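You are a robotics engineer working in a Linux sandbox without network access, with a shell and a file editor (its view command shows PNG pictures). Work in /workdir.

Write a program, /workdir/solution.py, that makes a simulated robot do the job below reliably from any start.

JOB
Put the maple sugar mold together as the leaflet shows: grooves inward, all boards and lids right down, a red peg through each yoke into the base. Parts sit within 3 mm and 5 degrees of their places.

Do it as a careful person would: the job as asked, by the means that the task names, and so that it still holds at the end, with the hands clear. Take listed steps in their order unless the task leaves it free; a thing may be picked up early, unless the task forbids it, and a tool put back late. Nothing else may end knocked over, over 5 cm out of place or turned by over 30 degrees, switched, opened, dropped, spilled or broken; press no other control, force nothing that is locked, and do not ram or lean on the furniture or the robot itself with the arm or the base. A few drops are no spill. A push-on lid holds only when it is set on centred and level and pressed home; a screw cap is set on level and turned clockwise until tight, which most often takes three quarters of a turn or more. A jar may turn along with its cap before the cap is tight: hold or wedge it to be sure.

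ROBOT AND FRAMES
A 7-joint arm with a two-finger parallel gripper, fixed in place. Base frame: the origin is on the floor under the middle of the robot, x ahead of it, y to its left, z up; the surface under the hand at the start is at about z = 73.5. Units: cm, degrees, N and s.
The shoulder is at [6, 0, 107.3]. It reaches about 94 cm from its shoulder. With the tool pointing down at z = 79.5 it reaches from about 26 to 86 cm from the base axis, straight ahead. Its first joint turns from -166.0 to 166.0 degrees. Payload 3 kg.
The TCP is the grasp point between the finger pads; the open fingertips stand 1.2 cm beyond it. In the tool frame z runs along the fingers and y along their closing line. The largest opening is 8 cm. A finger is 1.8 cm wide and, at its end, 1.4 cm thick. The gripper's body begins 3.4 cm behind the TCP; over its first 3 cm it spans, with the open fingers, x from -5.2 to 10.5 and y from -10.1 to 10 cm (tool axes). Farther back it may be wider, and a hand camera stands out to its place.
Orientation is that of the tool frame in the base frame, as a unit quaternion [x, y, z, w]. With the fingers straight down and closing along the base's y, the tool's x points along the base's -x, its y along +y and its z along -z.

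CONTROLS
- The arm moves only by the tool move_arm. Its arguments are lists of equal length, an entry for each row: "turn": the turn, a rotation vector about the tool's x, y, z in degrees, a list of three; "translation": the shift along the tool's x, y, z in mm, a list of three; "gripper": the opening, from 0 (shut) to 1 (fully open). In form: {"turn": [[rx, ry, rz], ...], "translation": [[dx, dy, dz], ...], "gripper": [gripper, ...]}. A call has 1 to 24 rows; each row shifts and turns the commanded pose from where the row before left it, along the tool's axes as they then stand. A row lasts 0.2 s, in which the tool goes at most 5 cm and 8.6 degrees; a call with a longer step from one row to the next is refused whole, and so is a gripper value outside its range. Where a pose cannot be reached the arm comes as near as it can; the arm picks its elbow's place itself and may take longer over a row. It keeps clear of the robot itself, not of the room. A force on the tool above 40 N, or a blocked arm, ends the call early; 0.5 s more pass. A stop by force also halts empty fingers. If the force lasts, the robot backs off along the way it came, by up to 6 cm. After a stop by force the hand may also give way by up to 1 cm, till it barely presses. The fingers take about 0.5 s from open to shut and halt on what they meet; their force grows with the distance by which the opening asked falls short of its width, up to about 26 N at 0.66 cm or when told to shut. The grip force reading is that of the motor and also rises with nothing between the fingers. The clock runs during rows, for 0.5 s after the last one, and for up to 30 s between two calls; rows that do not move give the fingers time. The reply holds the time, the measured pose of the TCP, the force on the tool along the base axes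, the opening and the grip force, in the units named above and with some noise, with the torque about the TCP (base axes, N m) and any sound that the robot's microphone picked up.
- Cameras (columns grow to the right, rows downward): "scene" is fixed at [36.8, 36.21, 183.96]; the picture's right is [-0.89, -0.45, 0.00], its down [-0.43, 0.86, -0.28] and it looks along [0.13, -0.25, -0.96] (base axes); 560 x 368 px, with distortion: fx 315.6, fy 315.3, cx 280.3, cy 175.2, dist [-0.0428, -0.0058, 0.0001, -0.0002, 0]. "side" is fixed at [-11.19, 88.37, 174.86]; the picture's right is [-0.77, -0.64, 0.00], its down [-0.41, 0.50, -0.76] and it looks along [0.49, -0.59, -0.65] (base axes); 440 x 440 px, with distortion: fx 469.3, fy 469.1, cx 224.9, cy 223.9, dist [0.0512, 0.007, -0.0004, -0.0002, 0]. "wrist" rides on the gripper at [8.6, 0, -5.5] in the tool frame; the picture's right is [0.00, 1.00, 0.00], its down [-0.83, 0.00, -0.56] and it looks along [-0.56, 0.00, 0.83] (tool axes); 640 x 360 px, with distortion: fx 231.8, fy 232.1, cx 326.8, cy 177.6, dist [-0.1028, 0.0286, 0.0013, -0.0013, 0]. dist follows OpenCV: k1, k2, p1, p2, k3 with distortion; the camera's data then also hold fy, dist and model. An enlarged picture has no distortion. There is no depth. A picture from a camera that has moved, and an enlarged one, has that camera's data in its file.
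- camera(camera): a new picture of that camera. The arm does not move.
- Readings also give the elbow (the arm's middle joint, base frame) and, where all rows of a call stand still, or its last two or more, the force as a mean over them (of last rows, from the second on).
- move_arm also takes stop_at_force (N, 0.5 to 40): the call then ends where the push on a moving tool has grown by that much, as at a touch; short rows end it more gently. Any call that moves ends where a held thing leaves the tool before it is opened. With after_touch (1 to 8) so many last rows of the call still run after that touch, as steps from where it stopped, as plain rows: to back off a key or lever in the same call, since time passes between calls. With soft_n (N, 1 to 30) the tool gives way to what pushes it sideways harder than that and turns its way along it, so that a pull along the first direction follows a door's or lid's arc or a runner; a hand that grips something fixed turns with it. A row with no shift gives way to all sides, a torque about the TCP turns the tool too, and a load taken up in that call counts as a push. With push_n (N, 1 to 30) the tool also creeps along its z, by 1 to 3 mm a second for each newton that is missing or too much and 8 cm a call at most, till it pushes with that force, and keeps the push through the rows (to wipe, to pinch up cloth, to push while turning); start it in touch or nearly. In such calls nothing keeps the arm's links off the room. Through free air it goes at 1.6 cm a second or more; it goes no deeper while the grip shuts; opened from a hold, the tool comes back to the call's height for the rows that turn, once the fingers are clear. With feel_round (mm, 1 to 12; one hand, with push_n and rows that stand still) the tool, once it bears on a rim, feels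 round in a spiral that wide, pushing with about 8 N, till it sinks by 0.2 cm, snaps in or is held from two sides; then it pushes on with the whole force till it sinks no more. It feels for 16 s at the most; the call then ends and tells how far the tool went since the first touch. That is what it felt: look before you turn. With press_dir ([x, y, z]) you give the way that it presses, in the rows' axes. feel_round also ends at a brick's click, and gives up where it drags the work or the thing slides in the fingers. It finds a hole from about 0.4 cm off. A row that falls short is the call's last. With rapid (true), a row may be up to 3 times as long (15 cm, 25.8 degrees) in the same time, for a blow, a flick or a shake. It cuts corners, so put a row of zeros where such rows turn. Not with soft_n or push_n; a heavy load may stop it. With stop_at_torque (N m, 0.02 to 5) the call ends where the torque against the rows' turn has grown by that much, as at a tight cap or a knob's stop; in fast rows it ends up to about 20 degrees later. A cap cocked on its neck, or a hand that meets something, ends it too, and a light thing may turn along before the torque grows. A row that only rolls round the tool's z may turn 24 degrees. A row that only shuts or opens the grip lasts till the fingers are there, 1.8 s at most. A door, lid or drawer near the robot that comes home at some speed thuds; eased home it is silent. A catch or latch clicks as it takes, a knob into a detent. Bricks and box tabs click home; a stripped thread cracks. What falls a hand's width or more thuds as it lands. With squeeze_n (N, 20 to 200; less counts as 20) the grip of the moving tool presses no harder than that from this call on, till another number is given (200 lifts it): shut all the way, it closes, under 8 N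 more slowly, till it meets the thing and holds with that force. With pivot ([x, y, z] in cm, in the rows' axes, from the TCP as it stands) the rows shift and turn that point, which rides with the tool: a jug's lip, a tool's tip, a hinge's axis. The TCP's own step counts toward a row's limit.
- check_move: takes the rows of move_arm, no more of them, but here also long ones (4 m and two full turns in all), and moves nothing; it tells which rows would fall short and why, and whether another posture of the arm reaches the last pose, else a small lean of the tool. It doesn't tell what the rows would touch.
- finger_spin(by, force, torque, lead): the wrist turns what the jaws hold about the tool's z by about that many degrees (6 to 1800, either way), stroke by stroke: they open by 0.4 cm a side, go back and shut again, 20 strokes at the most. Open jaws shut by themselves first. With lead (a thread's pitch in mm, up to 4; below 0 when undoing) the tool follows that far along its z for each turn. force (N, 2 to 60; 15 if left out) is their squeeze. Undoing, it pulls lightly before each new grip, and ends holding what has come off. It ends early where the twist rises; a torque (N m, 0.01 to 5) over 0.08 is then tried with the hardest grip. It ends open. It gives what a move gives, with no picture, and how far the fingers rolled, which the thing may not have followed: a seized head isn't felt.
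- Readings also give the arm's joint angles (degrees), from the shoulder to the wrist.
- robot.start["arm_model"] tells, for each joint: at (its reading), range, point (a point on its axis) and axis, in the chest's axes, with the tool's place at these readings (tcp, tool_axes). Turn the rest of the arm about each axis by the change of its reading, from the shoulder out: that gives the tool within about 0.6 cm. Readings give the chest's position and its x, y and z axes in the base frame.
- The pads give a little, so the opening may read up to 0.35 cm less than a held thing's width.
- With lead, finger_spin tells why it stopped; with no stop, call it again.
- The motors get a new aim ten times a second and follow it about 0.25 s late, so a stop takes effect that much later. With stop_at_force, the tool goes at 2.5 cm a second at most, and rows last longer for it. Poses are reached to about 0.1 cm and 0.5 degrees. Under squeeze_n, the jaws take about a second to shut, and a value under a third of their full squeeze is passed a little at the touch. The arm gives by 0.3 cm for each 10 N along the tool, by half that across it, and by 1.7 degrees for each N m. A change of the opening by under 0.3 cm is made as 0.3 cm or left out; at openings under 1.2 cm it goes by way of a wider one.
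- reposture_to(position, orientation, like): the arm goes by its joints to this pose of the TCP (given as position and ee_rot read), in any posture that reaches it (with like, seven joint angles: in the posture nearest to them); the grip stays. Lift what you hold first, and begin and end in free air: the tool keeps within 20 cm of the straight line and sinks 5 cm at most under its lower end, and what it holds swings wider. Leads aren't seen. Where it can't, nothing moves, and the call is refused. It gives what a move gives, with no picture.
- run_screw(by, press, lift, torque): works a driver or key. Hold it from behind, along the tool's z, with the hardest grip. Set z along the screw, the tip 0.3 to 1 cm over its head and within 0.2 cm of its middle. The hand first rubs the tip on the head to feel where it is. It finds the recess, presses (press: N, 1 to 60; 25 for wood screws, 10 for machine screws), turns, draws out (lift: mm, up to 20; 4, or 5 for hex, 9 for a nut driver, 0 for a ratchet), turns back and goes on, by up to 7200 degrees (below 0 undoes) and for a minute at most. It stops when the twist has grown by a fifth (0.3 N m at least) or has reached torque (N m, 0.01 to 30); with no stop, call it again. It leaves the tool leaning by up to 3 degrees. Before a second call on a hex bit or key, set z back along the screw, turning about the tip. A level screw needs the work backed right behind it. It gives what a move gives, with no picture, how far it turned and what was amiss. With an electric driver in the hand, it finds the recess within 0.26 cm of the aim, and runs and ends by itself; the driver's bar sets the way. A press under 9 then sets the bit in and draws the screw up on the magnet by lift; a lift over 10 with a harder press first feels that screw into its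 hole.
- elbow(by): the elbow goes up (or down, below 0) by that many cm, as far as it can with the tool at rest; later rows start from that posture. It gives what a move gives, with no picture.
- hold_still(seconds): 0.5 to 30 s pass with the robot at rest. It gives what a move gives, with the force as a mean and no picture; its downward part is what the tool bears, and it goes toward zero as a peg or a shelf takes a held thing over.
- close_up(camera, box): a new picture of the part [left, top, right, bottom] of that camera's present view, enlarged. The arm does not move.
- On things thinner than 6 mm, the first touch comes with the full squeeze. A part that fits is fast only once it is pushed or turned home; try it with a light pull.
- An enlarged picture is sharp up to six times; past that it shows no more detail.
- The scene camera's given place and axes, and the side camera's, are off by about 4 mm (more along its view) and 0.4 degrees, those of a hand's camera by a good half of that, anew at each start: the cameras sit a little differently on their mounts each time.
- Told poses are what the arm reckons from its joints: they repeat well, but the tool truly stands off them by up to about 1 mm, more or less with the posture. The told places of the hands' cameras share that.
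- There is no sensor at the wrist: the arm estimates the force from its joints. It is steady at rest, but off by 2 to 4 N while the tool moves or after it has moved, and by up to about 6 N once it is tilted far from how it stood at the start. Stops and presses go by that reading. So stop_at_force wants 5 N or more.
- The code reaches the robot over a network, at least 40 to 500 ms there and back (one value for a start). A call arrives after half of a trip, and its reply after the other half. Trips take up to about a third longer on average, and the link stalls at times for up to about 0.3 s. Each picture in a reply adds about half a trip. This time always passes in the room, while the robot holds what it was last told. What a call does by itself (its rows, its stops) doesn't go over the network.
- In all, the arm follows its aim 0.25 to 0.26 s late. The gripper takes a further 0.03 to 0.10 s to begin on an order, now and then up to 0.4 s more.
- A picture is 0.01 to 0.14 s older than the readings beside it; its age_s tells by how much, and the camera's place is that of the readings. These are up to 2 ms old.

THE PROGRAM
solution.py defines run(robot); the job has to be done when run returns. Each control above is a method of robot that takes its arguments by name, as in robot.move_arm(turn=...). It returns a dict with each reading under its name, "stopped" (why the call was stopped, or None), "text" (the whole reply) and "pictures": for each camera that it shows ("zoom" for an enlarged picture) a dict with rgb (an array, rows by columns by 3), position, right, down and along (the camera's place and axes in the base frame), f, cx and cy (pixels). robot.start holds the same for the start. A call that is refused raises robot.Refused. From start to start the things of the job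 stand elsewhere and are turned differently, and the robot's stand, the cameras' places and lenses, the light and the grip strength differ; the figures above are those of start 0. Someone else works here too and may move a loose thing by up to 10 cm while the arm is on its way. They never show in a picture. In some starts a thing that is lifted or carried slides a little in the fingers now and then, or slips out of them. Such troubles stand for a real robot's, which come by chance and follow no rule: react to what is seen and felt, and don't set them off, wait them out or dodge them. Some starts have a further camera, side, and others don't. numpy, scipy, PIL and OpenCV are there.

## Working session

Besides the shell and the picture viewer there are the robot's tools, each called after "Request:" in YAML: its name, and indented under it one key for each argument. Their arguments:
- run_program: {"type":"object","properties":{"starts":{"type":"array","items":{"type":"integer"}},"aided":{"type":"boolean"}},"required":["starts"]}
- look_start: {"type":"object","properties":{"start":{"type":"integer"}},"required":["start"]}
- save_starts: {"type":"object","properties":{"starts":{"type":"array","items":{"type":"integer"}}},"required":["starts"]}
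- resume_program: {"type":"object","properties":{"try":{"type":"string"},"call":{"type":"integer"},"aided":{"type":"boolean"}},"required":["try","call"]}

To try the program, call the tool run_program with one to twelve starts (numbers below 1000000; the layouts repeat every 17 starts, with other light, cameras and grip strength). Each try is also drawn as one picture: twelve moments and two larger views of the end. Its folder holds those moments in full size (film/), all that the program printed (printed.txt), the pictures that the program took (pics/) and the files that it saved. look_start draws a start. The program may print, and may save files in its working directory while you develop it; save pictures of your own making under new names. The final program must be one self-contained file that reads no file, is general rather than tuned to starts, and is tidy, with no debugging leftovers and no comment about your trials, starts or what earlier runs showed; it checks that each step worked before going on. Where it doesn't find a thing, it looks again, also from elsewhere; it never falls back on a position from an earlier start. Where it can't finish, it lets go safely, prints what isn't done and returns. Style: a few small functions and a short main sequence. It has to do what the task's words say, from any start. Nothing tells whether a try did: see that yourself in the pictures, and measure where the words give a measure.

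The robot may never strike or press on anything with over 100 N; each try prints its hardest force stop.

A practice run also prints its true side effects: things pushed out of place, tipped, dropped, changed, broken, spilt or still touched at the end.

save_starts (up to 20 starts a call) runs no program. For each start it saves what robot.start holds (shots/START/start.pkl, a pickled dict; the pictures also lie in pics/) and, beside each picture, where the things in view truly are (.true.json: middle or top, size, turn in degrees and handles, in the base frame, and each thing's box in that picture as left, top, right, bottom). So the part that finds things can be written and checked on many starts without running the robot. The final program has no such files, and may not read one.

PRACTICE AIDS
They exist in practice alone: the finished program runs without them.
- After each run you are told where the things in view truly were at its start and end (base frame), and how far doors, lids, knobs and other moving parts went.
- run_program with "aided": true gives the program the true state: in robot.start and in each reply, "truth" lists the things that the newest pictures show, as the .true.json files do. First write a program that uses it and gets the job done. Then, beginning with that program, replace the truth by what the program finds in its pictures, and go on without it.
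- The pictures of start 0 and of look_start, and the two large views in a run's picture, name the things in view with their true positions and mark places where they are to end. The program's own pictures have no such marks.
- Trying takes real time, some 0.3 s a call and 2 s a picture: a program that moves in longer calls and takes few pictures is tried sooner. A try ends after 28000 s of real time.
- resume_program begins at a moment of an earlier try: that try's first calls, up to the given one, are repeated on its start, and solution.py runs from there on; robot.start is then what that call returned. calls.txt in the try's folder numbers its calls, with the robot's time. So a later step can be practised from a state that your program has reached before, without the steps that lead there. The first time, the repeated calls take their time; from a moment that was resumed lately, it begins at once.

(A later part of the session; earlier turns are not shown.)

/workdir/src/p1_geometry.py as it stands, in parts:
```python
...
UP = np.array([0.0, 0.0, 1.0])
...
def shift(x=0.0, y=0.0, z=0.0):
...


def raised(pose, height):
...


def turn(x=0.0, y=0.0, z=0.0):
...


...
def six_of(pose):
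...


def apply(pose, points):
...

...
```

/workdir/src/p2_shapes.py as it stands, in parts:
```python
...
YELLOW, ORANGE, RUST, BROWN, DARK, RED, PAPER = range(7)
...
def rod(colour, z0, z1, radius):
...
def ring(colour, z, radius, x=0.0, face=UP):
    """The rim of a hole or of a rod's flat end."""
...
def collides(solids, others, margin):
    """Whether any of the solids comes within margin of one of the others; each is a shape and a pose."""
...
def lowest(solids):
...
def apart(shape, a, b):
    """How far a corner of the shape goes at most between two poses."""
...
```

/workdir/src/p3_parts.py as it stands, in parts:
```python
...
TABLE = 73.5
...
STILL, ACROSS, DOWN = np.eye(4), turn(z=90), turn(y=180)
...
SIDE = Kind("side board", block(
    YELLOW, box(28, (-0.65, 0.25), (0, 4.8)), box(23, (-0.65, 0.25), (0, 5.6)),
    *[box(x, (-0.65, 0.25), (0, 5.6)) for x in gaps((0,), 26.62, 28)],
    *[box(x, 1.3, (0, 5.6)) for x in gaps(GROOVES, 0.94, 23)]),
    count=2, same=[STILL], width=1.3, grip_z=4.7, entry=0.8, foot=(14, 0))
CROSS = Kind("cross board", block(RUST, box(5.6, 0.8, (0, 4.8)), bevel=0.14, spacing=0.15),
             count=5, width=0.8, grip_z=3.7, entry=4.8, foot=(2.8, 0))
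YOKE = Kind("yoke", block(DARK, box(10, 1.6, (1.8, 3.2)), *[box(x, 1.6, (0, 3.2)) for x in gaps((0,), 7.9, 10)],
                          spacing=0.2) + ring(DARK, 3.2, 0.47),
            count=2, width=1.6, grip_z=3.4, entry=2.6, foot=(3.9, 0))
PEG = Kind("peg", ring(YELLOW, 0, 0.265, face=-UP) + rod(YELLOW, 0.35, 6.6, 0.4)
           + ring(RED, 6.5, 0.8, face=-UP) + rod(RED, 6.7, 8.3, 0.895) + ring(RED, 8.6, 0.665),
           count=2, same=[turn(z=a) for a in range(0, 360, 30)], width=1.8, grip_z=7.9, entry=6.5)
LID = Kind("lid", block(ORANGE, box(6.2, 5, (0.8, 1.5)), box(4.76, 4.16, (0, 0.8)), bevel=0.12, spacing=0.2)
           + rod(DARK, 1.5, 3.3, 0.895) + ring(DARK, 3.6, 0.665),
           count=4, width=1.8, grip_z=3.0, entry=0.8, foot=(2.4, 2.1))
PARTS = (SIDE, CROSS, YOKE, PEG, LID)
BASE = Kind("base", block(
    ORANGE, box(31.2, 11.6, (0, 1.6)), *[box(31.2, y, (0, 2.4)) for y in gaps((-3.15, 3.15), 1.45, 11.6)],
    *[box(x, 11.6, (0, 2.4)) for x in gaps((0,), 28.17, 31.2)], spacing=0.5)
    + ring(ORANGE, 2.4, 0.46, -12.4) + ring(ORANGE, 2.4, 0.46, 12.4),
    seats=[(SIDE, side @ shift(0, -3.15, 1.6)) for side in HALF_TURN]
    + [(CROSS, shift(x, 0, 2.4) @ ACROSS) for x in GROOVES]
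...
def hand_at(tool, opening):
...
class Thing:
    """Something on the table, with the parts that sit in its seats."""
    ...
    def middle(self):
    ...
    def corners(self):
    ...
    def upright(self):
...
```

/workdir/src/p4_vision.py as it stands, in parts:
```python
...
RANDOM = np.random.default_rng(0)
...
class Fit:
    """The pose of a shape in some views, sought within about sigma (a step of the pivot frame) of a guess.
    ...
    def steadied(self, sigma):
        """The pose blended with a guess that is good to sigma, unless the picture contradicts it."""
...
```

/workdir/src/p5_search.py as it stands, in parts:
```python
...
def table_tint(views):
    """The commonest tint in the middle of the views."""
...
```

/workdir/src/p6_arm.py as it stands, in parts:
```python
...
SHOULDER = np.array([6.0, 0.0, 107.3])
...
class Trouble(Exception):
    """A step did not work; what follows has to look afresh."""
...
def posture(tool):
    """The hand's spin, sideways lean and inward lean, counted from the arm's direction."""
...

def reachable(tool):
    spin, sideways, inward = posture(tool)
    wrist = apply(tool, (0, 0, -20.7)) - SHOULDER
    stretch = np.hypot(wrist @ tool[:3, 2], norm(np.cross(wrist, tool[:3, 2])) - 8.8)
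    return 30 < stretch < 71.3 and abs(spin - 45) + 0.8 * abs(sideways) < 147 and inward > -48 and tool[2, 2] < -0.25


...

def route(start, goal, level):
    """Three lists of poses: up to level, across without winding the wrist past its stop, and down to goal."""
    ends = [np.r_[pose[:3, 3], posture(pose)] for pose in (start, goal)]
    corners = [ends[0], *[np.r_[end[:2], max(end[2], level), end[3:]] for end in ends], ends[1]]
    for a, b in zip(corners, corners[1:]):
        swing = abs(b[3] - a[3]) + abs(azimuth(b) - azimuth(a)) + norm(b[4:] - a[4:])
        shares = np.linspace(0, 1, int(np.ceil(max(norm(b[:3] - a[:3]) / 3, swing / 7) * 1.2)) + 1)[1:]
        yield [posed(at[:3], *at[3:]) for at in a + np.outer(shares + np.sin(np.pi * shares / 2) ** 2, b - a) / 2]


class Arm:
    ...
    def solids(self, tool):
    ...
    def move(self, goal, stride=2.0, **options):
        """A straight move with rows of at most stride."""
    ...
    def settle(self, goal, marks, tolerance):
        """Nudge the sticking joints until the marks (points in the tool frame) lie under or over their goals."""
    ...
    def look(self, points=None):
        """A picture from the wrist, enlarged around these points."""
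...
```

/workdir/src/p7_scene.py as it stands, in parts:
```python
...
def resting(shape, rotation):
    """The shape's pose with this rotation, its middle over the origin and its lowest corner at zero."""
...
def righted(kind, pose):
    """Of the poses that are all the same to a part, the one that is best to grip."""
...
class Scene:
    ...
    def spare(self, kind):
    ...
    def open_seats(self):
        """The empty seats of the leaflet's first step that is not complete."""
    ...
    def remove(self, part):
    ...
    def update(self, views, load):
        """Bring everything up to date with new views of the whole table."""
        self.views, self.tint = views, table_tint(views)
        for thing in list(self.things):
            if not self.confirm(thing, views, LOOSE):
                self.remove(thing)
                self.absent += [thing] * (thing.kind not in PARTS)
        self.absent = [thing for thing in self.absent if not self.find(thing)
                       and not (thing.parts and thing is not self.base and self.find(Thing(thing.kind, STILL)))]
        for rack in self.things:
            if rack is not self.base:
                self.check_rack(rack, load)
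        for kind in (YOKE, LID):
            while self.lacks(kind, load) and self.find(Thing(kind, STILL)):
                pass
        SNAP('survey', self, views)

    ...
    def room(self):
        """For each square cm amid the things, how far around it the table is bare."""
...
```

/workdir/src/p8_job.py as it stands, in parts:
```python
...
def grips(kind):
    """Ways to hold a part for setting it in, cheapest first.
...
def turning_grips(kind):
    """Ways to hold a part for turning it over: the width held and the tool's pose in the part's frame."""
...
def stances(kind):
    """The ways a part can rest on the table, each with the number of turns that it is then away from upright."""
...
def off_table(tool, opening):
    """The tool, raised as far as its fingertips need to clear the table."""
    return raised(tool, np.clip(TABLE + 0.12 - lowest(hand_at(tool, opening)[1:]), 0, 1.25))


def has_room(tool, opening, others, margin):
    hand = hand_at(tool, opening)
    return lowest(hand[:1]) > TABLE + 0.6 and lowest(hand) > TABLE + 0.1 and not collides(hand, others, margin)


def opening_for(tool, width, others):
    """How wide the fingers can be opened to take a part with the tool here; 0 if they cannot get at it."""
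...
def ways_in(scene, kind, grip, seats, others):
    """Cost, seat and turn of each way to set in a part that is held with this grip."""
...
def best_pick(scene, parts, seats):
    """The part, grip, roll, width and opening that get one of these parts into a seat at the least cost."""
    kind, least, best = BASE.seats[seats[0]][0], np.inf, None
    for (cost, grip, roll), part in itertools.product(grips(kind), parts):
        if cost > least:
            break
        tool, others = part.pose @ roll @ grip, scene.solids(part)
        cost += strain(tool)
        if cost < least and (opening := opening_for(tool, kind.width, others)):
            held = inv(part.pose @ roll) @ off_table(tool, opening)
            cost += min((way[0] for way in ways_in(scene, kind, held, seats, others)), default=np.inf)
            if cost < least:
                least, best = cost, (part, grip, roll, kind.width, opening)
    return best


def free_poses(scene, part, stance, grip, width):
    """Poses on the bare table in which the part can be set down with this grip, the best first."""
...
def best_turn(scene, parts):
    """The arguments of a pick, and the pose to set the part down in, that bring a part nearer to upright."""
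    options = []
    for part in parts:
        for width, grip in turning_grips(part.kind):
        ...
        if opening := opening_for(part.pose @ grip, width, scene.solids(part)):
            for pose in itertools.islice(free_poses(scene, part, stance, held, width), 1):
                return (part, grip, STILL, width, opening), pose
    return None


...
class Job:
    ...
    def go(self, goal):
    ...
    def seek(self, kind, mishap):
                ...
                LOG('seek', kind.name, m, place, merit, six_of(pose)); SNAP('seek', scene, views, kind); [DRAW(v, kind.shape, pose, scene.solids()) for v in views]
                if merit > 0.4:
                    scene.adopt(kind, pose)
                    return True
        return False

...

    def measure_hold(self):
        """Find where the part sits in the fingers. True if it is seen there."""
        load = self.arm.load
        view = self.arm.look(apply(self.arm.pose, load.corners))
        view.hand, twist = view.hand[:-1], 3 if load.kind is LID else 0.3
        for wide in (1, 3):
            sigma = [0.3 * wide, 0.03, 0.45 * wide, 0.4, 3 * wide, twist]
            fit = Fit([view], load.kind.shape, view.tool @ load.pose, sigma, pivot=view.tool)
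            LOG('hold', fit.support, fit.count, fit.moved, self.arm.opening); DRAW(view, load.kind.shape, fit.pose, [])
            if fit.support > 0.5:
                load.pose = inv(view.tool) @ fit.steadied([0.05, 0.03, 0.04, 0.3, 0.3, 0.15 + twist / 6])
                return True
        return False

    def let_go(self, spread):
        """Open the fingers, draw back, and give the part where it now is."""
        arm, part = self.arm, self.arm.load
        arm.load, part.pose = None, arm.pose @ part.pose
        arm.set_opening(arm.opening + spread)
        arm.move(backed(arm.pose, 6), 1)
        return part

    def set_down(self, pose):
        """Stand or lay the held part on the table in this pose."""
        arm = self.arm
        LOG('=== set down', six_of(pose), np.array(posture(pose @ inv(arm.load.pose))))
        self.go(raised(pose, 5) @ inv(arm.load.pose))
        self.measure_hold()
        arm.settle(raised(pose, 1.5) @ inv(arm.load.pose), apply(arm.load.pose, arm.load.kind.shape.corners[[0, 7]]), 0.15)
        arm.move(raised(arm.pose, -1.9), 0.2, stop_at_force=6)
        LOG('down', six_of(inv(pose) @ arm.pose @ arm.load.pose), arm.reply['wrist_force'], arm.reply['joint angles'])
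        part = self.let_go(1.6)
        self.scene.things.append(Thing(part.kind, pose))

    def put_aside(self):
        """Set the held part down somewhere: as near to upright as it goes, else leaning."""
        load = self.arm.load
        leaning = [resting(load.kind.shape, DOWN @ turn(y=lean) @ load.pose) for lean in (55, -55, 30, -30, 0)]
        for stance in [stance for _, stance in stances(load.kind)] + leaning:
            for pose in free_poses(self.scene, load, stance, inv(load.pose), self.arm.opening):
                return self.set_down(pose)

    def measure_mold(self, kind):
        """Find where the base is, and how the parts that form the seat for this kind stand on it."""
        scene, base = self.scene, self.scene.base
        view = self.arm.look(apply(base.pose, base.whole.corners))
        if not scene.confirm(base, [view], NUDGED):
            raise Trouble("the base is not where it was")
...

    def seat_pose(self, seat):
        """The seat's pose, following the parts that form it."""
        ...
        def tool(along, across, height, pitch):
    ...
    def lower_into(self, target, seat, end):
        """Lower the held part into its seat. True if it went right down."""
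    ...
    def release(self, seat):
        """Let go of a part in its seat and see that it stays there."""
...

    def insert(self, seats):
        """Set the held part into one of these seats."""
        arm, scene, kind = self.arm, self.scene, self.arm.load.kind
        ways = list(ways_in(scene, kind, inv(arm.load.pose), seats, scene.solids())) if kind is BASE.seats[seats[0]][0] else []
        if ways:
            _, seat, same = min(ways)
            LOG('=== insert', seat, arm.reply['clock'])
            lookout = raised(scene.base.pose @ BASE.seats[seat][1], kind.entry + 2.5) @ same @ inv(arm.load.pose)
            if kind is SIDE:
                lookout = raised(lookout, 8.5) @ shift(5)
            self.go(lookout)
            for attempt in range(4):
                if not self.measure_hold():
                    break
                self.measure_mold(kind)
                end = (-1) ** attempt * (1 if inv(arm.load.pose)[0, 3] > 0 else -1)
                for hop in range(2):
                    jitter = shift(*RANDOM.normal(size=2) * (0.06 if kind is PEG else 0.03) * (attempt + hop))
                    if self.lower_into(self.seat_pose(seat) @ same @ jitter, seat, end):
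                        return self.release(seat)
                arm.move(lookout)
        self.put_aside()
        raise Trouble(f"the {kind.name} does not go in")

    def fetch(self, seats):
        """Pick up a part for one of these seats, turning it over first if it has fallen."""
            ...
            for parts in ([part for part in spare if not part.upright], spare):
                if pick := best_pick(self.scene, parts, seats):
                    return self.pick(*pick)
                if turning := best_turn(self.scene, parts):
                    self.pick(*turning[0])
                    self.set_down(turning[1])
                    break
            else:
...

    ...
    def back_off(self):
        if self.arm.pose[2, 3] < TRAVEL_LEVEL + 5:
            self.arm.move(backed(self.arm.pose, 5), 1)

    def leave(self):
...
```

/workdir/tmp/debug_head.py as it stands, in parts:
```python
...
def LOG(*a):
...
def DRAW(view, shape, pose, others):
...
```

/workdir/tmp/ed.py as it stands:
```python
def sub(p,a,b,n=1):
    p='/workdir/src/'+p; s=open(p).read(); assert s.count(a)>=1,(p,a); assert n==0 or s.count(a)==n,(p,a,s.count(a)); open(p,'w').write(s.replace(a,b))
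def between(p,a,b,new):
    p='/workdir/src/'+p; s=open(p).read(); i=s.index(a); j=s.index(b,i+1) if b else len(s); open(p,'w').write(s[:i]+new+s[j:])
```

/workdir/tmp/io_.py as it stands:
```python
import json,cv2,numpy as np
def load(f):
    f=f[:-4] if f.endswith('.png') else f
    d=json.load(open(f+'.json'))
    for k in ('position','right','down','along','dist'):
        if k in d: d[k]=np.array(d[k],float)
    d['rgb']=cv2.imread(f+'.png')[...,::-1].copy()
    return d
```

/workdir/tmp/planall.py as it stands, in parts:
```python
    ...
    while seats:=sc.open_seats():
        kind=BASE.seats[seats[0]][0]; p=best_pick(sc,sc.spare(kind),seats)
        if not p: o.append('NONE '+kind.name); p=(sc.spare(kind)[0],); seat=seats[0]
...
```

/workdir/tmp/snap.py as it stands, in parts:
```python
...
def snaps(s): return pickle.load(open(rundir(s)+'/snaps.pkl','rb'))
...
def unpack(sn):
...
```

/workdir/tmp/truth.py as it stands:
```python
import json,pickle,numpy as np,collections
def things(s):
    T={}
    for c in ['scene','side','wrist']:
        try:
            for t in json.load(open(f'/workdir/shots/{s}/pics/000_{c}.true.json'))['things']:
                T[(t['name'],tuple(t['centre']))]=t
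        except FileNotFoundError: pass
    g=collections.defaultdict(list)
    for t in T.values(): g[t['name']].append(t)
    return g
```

View /workdir/tmp/a.png

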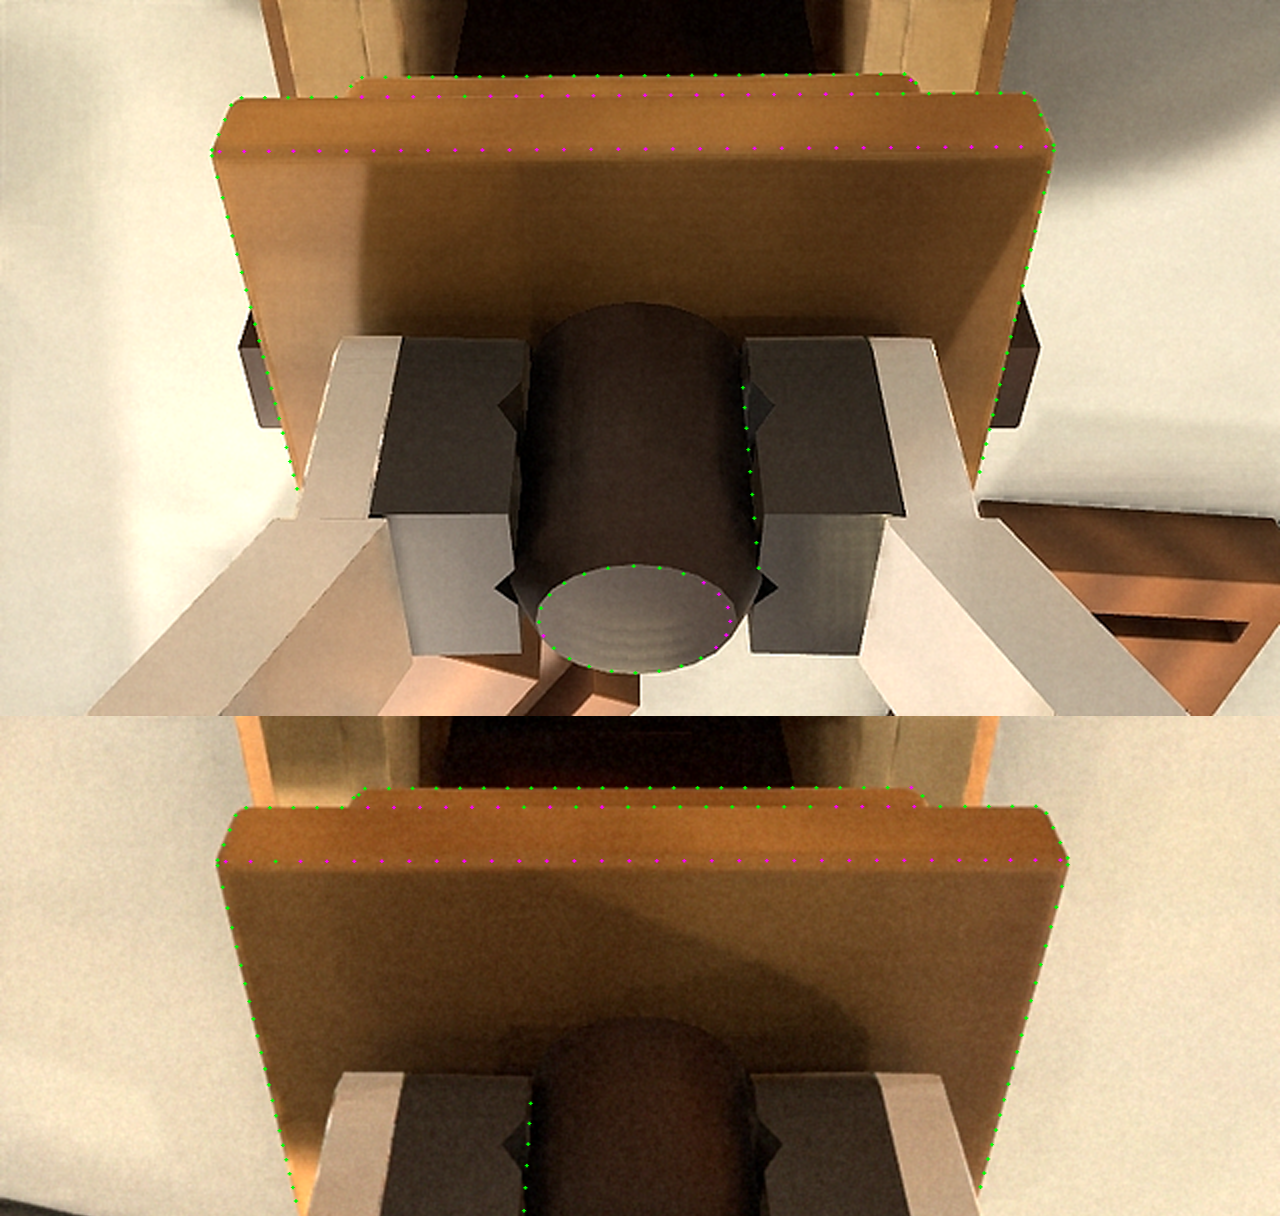

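```bash
cd /workdir/tmp && python3 - <<'E'
from ed import *
sub('p3_parts.py','rod(DARK, 1.5, 3.3, 0.895) + ring(DARK, 3.6, 0.665)','ring(DARK, 1.56, 0.86, face=-UP) + rod(DARK, 1.7, 3.3, 0.895) + ring(DARK, 3.6, 0.665)')
between('p6_arm.py','def reachable(tool):','def route','''def stretch(tool):
    """How far the arm has to reach from the shoulder to its wrist."""
    wrist = apply(tool, (0, 0, -20.7)) - SHOULDER
    return np.hypot(wrist @ tool[:3, 2], norm(np.cross(wrist, tool[:3, 2])) - 8.8)


def reachable(tool):
    spin, sideways, inward = posture(tool)
    return 30 < stretch(tool) < 71.3 and abs(spin - 45) + 0.8 * abs(sideways) < 147 and inward > -48 and tool[2, 2] < -0.25


def strain(tool):
    """How awkward a pose is for the arm."""
    spin, sideways, inward = posture(tool)
    return ((spin - 45) / 240) ** 2 + (sideways ** 2 + inward ** 2) / 28 ** 2 + max(0, 40 - stretch(tool)) ** 2 / 40


def backed(tool, distance):
    return tool @ shift(z=-distance)


''')
sub('p8_job.py','TABLE + 0.12 - lowest','TABLE + 0.2 - lowest')
sub('p8_job.py','lowest(hand) > TABLE + 0.1 and','lowest(hand) > TABLE + 0.15 and')
between('p8_job.py','    def measure_hold(self):','    def let_go','''    def measure_hold(self):
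        """Find where the part sits in the fingers. Gives how far it has slid, or None if it is not seen there."""
        load, before = self.arm.load, self.arm.load.pose
        view = self.arm.look(apply(self.arm.pose, load.corners))
        view.hand, twist = view.hand[:-1], 3 if load.kind is LID else 0.3

        def fitted(x, z, pitch, wide):
            return Fit([view], load.kind.shape, view.tool @ shift(x, 0, z) @ turn(y=pitch) @ before,
                       [0.3 * wide, 0.03, 0.45 * wide, 0.4, 3 * wide, twist], pivot=view.tool)

        fit = fitted(0, 0, 0, 1)
        LOG('hold', fit.support, fit.count, fit.moved, self.arm.opening); DRAW(view, load.kind.shape, fit.pose, [])
        if fit.support > 0.55:
            load.pose = inv(view.tool) @ fit.steadied([0.05, 0.03, 0.04, 0.3, 0.3, 0.15 + twist / 6])
        else:
            slides = itertools.product((0, -1.3, 1.3, -2.6, 2.6), (0, 0.9), (0, -15, 15, -30, 30))
            fit = max([fit] + [fitted(*slide, 2) for slide in slides], key=lambda f: f.support * min(f.count, 60))
            LOG('wide hold', fit.support, fit.count, six_of(inv(view.tool) @ fit.pose @ inv(before))); DRAW(view, load.kind.shape, fit.pose, [])
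            if fit.support < 0.45:
                return None
            load.pose = inv(view.tool) @ fit.pose
        return apart(load.kind.shape, before, load.pose)

''')
between('p8_job.py','    def set_down(self, pose):','    def measure_mold','''    def set_down(self, pose):
        """Stand or lay the held part on the table in this pose. False if it has slid too far in the fingers for that."""
        arm = self.arm
        LOG('=== set down', six_of(pose), np.array(posture(pose @ inv(arm.load.pose))))
        self.go(raised(pose, 5) @ inv(arm.load.pose))
        if self.measure_hold() and not opening_for(pose @ inv(arm.load.pose), arm.opening, self.scene.solids()):
            return False
        arm.settle(raised(pose, 1.5) @ inv(arm.load.pose), apply(arm.load.pose, arm.load.kind.shape.corners[[0, 7]]), 0.1)
        arm.move(raised(arm.pose, -1.9), 0.2, stop_at_force=6)
        LOG('down', six_of(inv(pose) @ arm.pose @ arm.load.pose), arm.reply['wrist_force'], arm.reply['joint angles'])
        part = self.let_go(1.3)
        self.scene.things.append(Thing(part.kind, pose))
        return True

    def put_aside(self):
        """Set the held part down somewhere: as near to upright as it goes, else leaning."""
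        load = self.arm.load
        for lean in (None, 55, -55, 30, -30, 0):
            level = [stance for _, stance in stances(load.kind)]
            for stance in level if lean is None else [resting(load.kind.shape, DOWN @ turn(y=lean) @ load.pose)]:
                pose = next(free_poses(self.scene, load, stance, inv(load.pose), self.arm.opening), None)
                if pose is not None and self.set_down(pose):
                    return

''')
between('p8_job.py','    def insert(self, seats):','    def fetch','''    def insert(self, seats):
        """Set the held part into one of these seats."""
        arm, scene, kind = self.arm, self.scene, self.arm.load.kind
        for attempt in range(5 if kind is BASE.seats[seats[0]][0] else 0):
            ways = list(ways_in(scene, kind, inv(arm.load.pose), seats, scene.solids()))
            if not ways:
                break
            _, seat, same = min(ways)
            LOG('=== insert', seat, arm.reply['clock'])
            lookout = raised(scene.base.pose @ BASE.seats[seat][1], kind.entry + 2.5) @ same @ inv(arm.load.pose)
            self.go(raised(lookout, 8.5) @ shift(5) if kind is SIDE else lookout)
            slid = self.measure_hold()
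            if slid is None or slid > 1.5:
                continue
            self.measure_mold(kind)
            end = (-1) ** attempt * (1 if inv(arm.load.pose)[0, 3] > 0 else -1)
            for hop in range(2):
                jitter = shift(*RANDOM.normal(size=2) * (0.06 if kind is PEG else 0.03) * (attempt + hop))
                if self.lower_into(self.seat_pose(seat) @ same @ jitter, seat, end):
                    return self.release(seat)
        self.put_aside()
        raise Trouble(f"the {kind.name} does not go in")

''')
sub('p8_job.py','''                    self.set_down(turning[1])
''','''                    if not self.set_down(turning[1]):
                        self.put_aside()
''')
sub('p8_job.py','''            self.arm.move(backed(self.arm.pose, 5), 1)
''','''            self.arm.move(raised(self.arm.pose, 5) if self.arm.load else backed(self.arm.pose, 5), 1)
''')
sub('p8_job.py','if merit > 0.4:\n                    scene.adopt','if merit > 0.45:\n                    scene.adopt')
between('p8_job.py','            for pose in itertools.islice(free_poses','    return None','''            poses = itertools.islice(free_poses(scene, part, stance, held, width), 40)
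            costs = [(strain(pose @ held) + (left == 1) * regrip_cost(scene, part, pose) + 0.01 * rank, pose)
                     for rank, pose in enumerate(poses)]
            if costs and min(costs)[0] < np.inf:
                return (part, grip, STILL, width, opening), min(costs)[1]
''')
E
grep -n "def best_turn" -A24 ../src/p8_job.py
```

```text
111:def best_turn(scene, parts):
112-    """The arguments of a pick, and the pose to set the part down in, that bring a part nearer to upright."""
113-    options = []
114-    for part in parts:
115-        for width, grip in turning_grips(part.kind):
116-            if (part.pose @ grip)[2, 2] < -0.3:
117-                tool = off_table(part.pose @ grip, width + 1.3)
118-                held = inv(part.pose) @ tool
119-                cost = strain(tool) + RANDOM.random() * 0.3 + abs(held[0, 3]) / 5 + (tool[2, 1] / 0.3) ** 2
120-                options += [(cost + 10 * left + 8.4 * (1 + (stance @ held)[2, 2]),
121-                             left, part, grip, width, held, stance) for left, stance in stances(part.kind)
122-                            if (stance @ held)[2, 2] < -0.3 and abs((stance @ held)[2, 1]) < 0.1
123-                            and has_room(raised(stance, TABLE) @ held, width + 1.3, [], 0)]
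124-    for _, left, part, grip, width, held, stance in sorted(options, key=lambda option: option[0]):
125-        if opening := opening_for(part.pose @ grip, width, scene.solids(part)):
126-            poses = itertools.islice(free_poses(scene, part, stance, held, width), 40)
127-            costs = [(strain(pose @ held) + (left == 1) * regrip_cost(scene, part, pose) + 0.01 * rank, pose)
128-                     for rank, pose in enumerate(poses)]
129-            if costs and min(costs)[0] < np.inf:
130-                return (part, grip, STILL, width, opening), min(costs)[1]
131-    return None
132-
133-
134-# ---------------------------------------------------------------- the job
135-
```

```bash
cd /workdir/tmp && python3 - <<'E'
from ed import *
between('p8_job.py','def best_turn(scene, parts):','# ---------------------------------------------------------------- the job','''def turning_options(part):
    """Cost, turns left, grip, width, hold and stance of each way to set a part down in another stance."""
    for width, grip in turning_grips(part.kind):
        if (part.pose @ grip)[2, 2] < -0.3:
            tool = off_table(part.pose @ grip, width + 1.3)
            held = inv(part.pose) @ tool
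            cost = strain(tool) + 0.3 * RANDOM.random() + abs(held[0, 3]) / 5 + (tool[2, 1] / 0.3) ** 2
            for left, stance in stances(part.kind):
                down = raised(stance, TABLE) @ held
                if down[2, 2] < -0.3 and abs(down[2, 1]) < 0.1 and has_room(down, width + 1.3, [], 0):
                    yield cost + 10 * left + 8.4 * (1 + down[2, 2]), left, grip, width, held, stance


def best_turn(scene, parts, seats):
    """The arguments of a pick, and the pose to set the part down in, that bring a part nearer to upright."""
    options, hopeless = [(*option, part) for part in parts for option in turning_options(part)], []
    for _, left, grip, width, held, stance, part in sorted(options, key=lambda option: option[0]):
        opening = hopeless.count(left) < 8 and opening_for(part.pose @ grip, width, scene.solids(part))
        if opening:
            poses = list(itertools.islice(free_poses(scene, part, stance, held, width), 20))
            costs = [strain(pose @ held) + 0.02 * rank + (left < 2 and best_pick(scene, [Thing(part.kind, pose)], seats)[0])
                     for rank, pose in enumerate(poses)]
            if min(costs, default=np.inf) < np.inf:
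                return (part, grip, STILL, width, opening), poses[np.argmin(costs)]
            hopeless.append(left)
    return None


''')
sub('p8_job.py','''    """The part, grip, roll, width and opening that get one of these parts into a seat at the least cost."""''','''    """The least cost of getting one of these parts into a seat, and the arguments of the pick that has it."""''')
sub('p8_job.py','''    return best


def free''','''    return least, best


def free''')
sub('p8_job.py','best_pick(self.scene, parts, seats):','best_pick(self.scene, parts, seats)[1]:')
sub('p8_job.py','best_turn(self.scene, parts)','best_turn(self.scene, parts, seats)')
sub('p7_scene.py','''        self.views, self.tint = views, table_tint(views)
''','''        self.views, self.tint = views, table_tint(views)
''')
E
sed -i 's/p=best_pick(sc,sc.spare(kind),seats)/p=best_pick(sc,sc.spare(kind),seats)[1]/' planall.py
cat > t21.py <<'E'
from snap import *
run=sys.argv[1]; S=snaps(run); rng=np.random.default_rng(int(sys.argv[2]))
def desc(g): return np.array(posture(g)).round().astype(int).tolist()
tilted=lambda a,b: turn(x=a)@turn(y=b)
cases=[(SIDE,turn(x=90)),(SIDE,turn(x=-90)),(CROSS,turn(x=90)),(YOKE,turn(x=90)),(YOKE,turn(x=180)),(PEG,turn(y=-94)),(PEG,turn(x=180)),(LID,turn(x=131)),(LID,turn(y=139)),(LID,turn(x=180)),(LID,turn(x=90))]
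for kind,rot in cases:
    sc,V=unpack(S[1]); room=sc.room(); sc.room=lambda:room
    for seat,(k,_) in enumerate(BASE.seats):
        if PARTS.index(k)<PARTS.index(kind): sc.remove(sc.spare(k)[0]); sc.base.parts[seat]=Thing(k,sc.base.pose@BASE.seats[seat][1])
    old=sc.spare(kind)[0]; sc.remove(old)
    for _ in range(500):
        pose=shift(*old.middle[:2]+rng.normal(size=2)*5,TABLE)@turn(z=rng.uniform(0,360))@resting(kind.shape,rot)
        if not collides([(kind.shape,pose)],sc.solids(),0.1): break
    part=Thing(kind,righted(kind,pose)); sc.things.append(part); o=[]; t0=time.time()
    for it in range(4):
        c,p=best_pick(sc,[part],sc.open_seats())
        if p: o.append(('PICK',round(c,1),desc(part.pose@p[2]@p[1]),round(np.degrees(np.arccos(-p[1][2,2]))))); break
        t=best_turn(sc,[part],sc.open_seats())
        if not t: o.append('NONE'); break
        (_,g,_,w,op),new=t; o.append((w,desc(part.pose@g),desc(new@g),new[2,:3].round().astype(int).tolist())); part.pose=new
    print(kind.name,pose[2,:3].round(1),round(norm(pose[:2,3])),*o,f'{time.time()-t0:.0f}s',flush=True)
E
(timeout 550 python3 t21.py 015_start9 1 > o1.txt &  timeout 550 python3 t21.py 015_start7 2 > o2.txt; wait); cat o1.txt o2.txt | sed 's/np.float64//g'
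```

```text
side board [0. 1. 0.] 91 NONE 1s
side board [ 0. -1.  0.] 88 NONE 0s
cross board [0. 1. 0.] 69 (5.6, [34, 0, 0], [72, 0, 0], [0, 1, 0]) (4.8, [162, -14, -43], [59, 39, -23], [-1, 0, 0]) ('PICK', (9.6), [148, -28, -44], 38) 1s
yoke [0. 1. 0.] 51 (3.2, [63, 0, 0], [24, 0, 0], [0, 1, 0]) (3.2, [21, -11, 28], [135, 42, 43], [1, 0, 0]) ('PICK', (8.0), [44, -41, 43], 30) 5s
yoke [ 0.  0. -1.] 52 (1.6, [35, 13, -18], [125, -55, -39], [1, 0, 0]) ('PICK', (7.9), [-53, 54, 41], 22) 3s
peg [ 1.   0.  -0.1] 49 NONE 0s
peg [ 0.  0. -1.] 59 NONE 0s
lid [ 0.   0.8 -0.7] 63 NONE 1s
lid [-0.7  0.  -0.8] 58 (5, [-25, -11, -24], [-57, 19, 12], [-1, 0, 0]) ('PICK', (9.0), [121, -45, -27], 38) 1s
lid [ 0.  0. -1.] 74 (5, [74, 29, -8], [115, -54, -26], [-1, 0, 0]) ('PICK', (9.1), [-61, 45, 25], 38) 1s
lid [0. 1. 0.] 62 (6.2, [11, 0, 0], [52, 0, 0], [0, 1, 0]) (6.2, [52, 0, 0], [52, 0, 0], [0, 1, 0]) (6.2, [52, 0, 0], [52, 0, 0], [0, 1, 0]) (6.2, [52, 0, 0], [52, 0, 0], [0, 1, 0]) 1s
side board [0. 1. 0.] 86 NONE 1s
side board [ 0. -1.  0.] 82 NONE 0s
cross board [0. 1. 0.] 91 (5.6, [-45, -16, -16], [98, -67, -9], [0, 0, 1]) ('PICK', (0.1), [8, 0, 0], 0) 1s
yoke [0. 1. 0.] 58 (1.4, [-64, -20, -10], [126, -55, -40], [1, 0, 0]) ('PICK', (9.7), [42, 40, -45], 30) 1s
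yoke [ 0.  0. -1.] 60 (1.6, [163, -11, -36], [95, 52, 5], [1, 0, 0]) ('PICK', (8.2), [93, -68, -4], 22) 5s
peg [ 1.   0.  -0.1] 73 (1.8, [29, -6, 10], [105, -7, -2], [1, 0, 0]) ('PICK', (10.3), [105, -44, -11], 45) 2s
peg [ 0.  0. -1.] 83 NONE 0s
lid [ 0.   0.8 -0.7] 82 NONE 1s
lid [-0.7  0.  -0.8] 79 (5, [18, 8, -25], [-31, 12, 19], [-1, 0, 0]) ('PICK', (9.2), [147, -28, -44], 38) 1s
lid [ 0.  0. -1.] 82 NONE 0s
lid [0. 1. 0.] 82 (6.2, [69, -7, 3], [18, -2, 7], [0, 1, 0]) (1.8, [18, 0, 0], [18, 0, 0], [0, 1, 0]) (6.2, [18, 0, 0], [39, 0, 0], [0, 1, 0]) (6.2, [39, 0, 0], [39, 0, 0], [0, 1, 0]) 1s
```

```bash
cd /workdir/tmp && cat > t22.py <<'E'
from snap import *
lean=lambda t: np.degrees(np.arccos(min(1,-t[2,2])))*np.sign(t[2,0]+1e-9)
def clear(t,w):
    h=hand_at(t,w+1.3); return lowest(h[:1])-TABLE
for kind,rots in ((SIDE,[turn(x=90),turn(y=90)]),(CROSS,[turn(x=90),turn(y=90)]),(YOKE,[turn(x=90),turn(x=180),turn(y=90)]),(PEG,[turn(y=-94),turn(x=180)]),(LID,[turn(x=131),turn(y=139),turn(x=180),turn(x=90),turn(y=90)])):
    for rot in rots:
        pose=righted(kind,shift(z=TABLE)@resting(kind.shape,rot)); o=[]
        best=None
        for c,g,roll in grips(kind):
            t=pose@roll@g
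            if t[2,2]<-.25 and abs(t[2,1])<.1 and has_room(off_table(t,kind.width+1.3),kind.width+1.3,[],0):
                k=(abs(lean(t))**2+abs(lean(g))**2,round(lean(t)),round(lean(g)),round(clear(off_table(t,kind.width+1.3),kind.width),1))
                if best is None or k<best: best=k
        o.append(('direct',best and best[1:]))
        for left,st in stances(kind):
            best=None
            for w,g in turning_grips(kind):
                t=pose@g
                if t[2,2]>-.3 or abs(t[2,1])>.1: continue
                t=off_table(t,w+1.3); d=raised(st,TABLE)@inv(pose)@t
                if d[2,2]<-.3 and abs(d[2,1])<.1 and has_room(t,w+1.3,[],0) and has_room(d,w+1.3,[],0):
                    k=(lean(t)**2+lean(d)**2,w,round(lean(t)),round(lean(d)),round(clear(t,w),1),round(clear(d,w),1))
                    if best is None or k<best: best=k
            if best: o.append((left,st[2,:3].round().astype(int).tolist(),*best[1:]))
        print(kind.name,pose[2,:3].round(1),*o)
E
python3 t22.py | sed 's/np.float64//g'
```

```text
side board [0. 1. 0.] ('direct', None) (1, [-1, 0, 0], 5.6, 38, -52, (1.7), (16.5)) (1, [1, 0, 0], 5.6, 38, -52, (1.7), (16.5)) (2, [0, 1, 0], 5.6, 0, 0, (4.9), (4.9))
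side board [-1.  0.  0.] ('direct', (52, -38, (20.2))) (0, [0, 0, 1], 1.3, -52, 38, (16.5), (5.3)) (1, [-1, 0, 0], 5.6, 45, 45, (21.4), (21.4))
cross board [0. 1. 0.] ('direct', None) (0, [0, 0, 1], 5.6, -22, 68, (1.6), (0.8)) (0, [0, 0, -1], 5.6, -23, 68, (1.6), (0.8)) (1, [-1, 0, 0], 4.8, 45, -45, (0.8), (1.0)) (1, [1, 0, 0], 4.8, 45, -45, (0.8), (1.0)) (2, [0, 1, 0], 4.8, 0, 0, (4.9), (4.9))
cross board [-1.  0.  0.] ('direct', (52, -38, (1.2))) (0, [0, 0, 1], 0.8, -45, 45, (0.9), (2.0)) (0, [0, 0, -1], 0.8, -45, 45, (0.9), (2.0)) (1, [-1, 0, 0], 0.8, 0, 0, (6.3), (6.3))
yoke [0. 1. 0.] ('direct', None) (1, [-1, 0, 0], 3.2, 45, -45, (0.8), (5.0)) (1, [1, 0, 0], 3.2, 45, -45, (0.8), (5.0)) (2, [0, 1, 0], 1.4, 0, 0, (4.9), (4.9))
yoke [ 0.  0. -1.] ('direct', None) (1, [-1, 0, 0], 1.6, 45, -45, (0.8), (3.1)) (1, [1, 0, 0], 1.6, 45, -45, (0.8), (3.1))
yoke [-1.  0.  0.] ('direct', (-52, 38, (1.4))) (0, [0, 0, 1], 1.6, -45, 45, (2.6), (1.7)) (1, [-1, 0, 0], 1.6, 0, 0, (10.5), (10.5))
peg [ 1.   0.  -0.1] ('direct', (42, -52, (1.2))) (1, [1, 0, 0], 0.8, -4, 0, (5.2), (5.1))
peg [ 0.  0. -1.] ('direct', None)
lid [ 0.   0.8 -0.7] ('direct', None) (2, [0, 1, 0], 6.2, -18, 22, (2.9), (4.2))
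lid [-0.7  0.  -0.8] ('direct', None) (1, [-1, 0, 0], 5, -26, 23, (1.5), (4.8))
lid [ 0.  0. -1.] ('direct', None) (1, [-1, 0, 0], 5, 45, -45, (1.3), (1.1)) (1, [1, 0, 0], 5, 45, -45, (1.3), (1.1)) (2, [0, 1, 0], 6.2, 52, -38, (0.9), (1.9)) (2, [0, -1, 0], 6.2, 53, -38, (0.9), (1.9))
lid [0. 1. 0.] ('direct', (52, -38, (0.9))) (0, [0, 0, 1], 1.8, -30, 60, (1.6), (0.8)) (2, [0, 1, 0], 1.8, 0, 0, (6.0), (6.0))
lid [-1.  0.  0.] ('direct', (52, -38, (1.5))) (0, [0, 0, 1], 5, -45, 45, (1.6), (0.8)) (1, [-1, 0, 0], 1.8, 0, 0, (6.6), (6.6))
```

```bash
cd /workdir/tmp && python3 -c "
import pickle,numpy as np
s=pickle.load(open('/workdir/shots/0/start.pkl','rb')); 
for k,v in s['arm_model'].items(): print(k,v)
"; python3 -c "
import cv2;im=cv2.imread('/workdir/start0/pics/000_side.png');a=cv2.imread('/workdir/runs/015_start9/film/07_596s.png');print(a.shape);h=a.shape[0];cv2.imwrite('a.png',cv2.hconcat([cv2.resize(im,(h,h)),a]))"
```

```text
at [-40.94, -3.83, -2.26, 131.27, -0.22, 52.6, -43.09]
range [[-164.0, 164.0], [-99.0, 99.0], [-164.0, 164.0], [6.0, 174.0], [-164.0, 164.0], [-33.0, 179.0], [-209.0, 119.0]]
point [[6.0, 0.0, 0.0], [6.0, 0.0, 0.0], [4.41, 1.38, 31.53], [10.41, -4.25, 32.08], [36.32, -28.52, 15.28], [36.32, -28.52, 15.28], [42.74, -34.53, 4.58]]
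axis [[0.0, 0.0, 1.0], [0.6553, 0.7554, 0.0], [-0.0504, 0.0437, 0.9978], [0.6845, 0.729, 0.0026], [0.5799, -0.5423, -0.6079], [0.6828, 0.7306, -0.0004], [-0.0007, 0.0002, -1.0]]
slides [False, False, False, False, False, False, False]
tcp [42.74, -34.53, -5.42]
tool_axes [[-1.0, -0.0005, 0.0007], [-0.0004, 1.0, 0.0002], [-0.0007, 0.0002, -1.0]]
(400, 640, 3)
```

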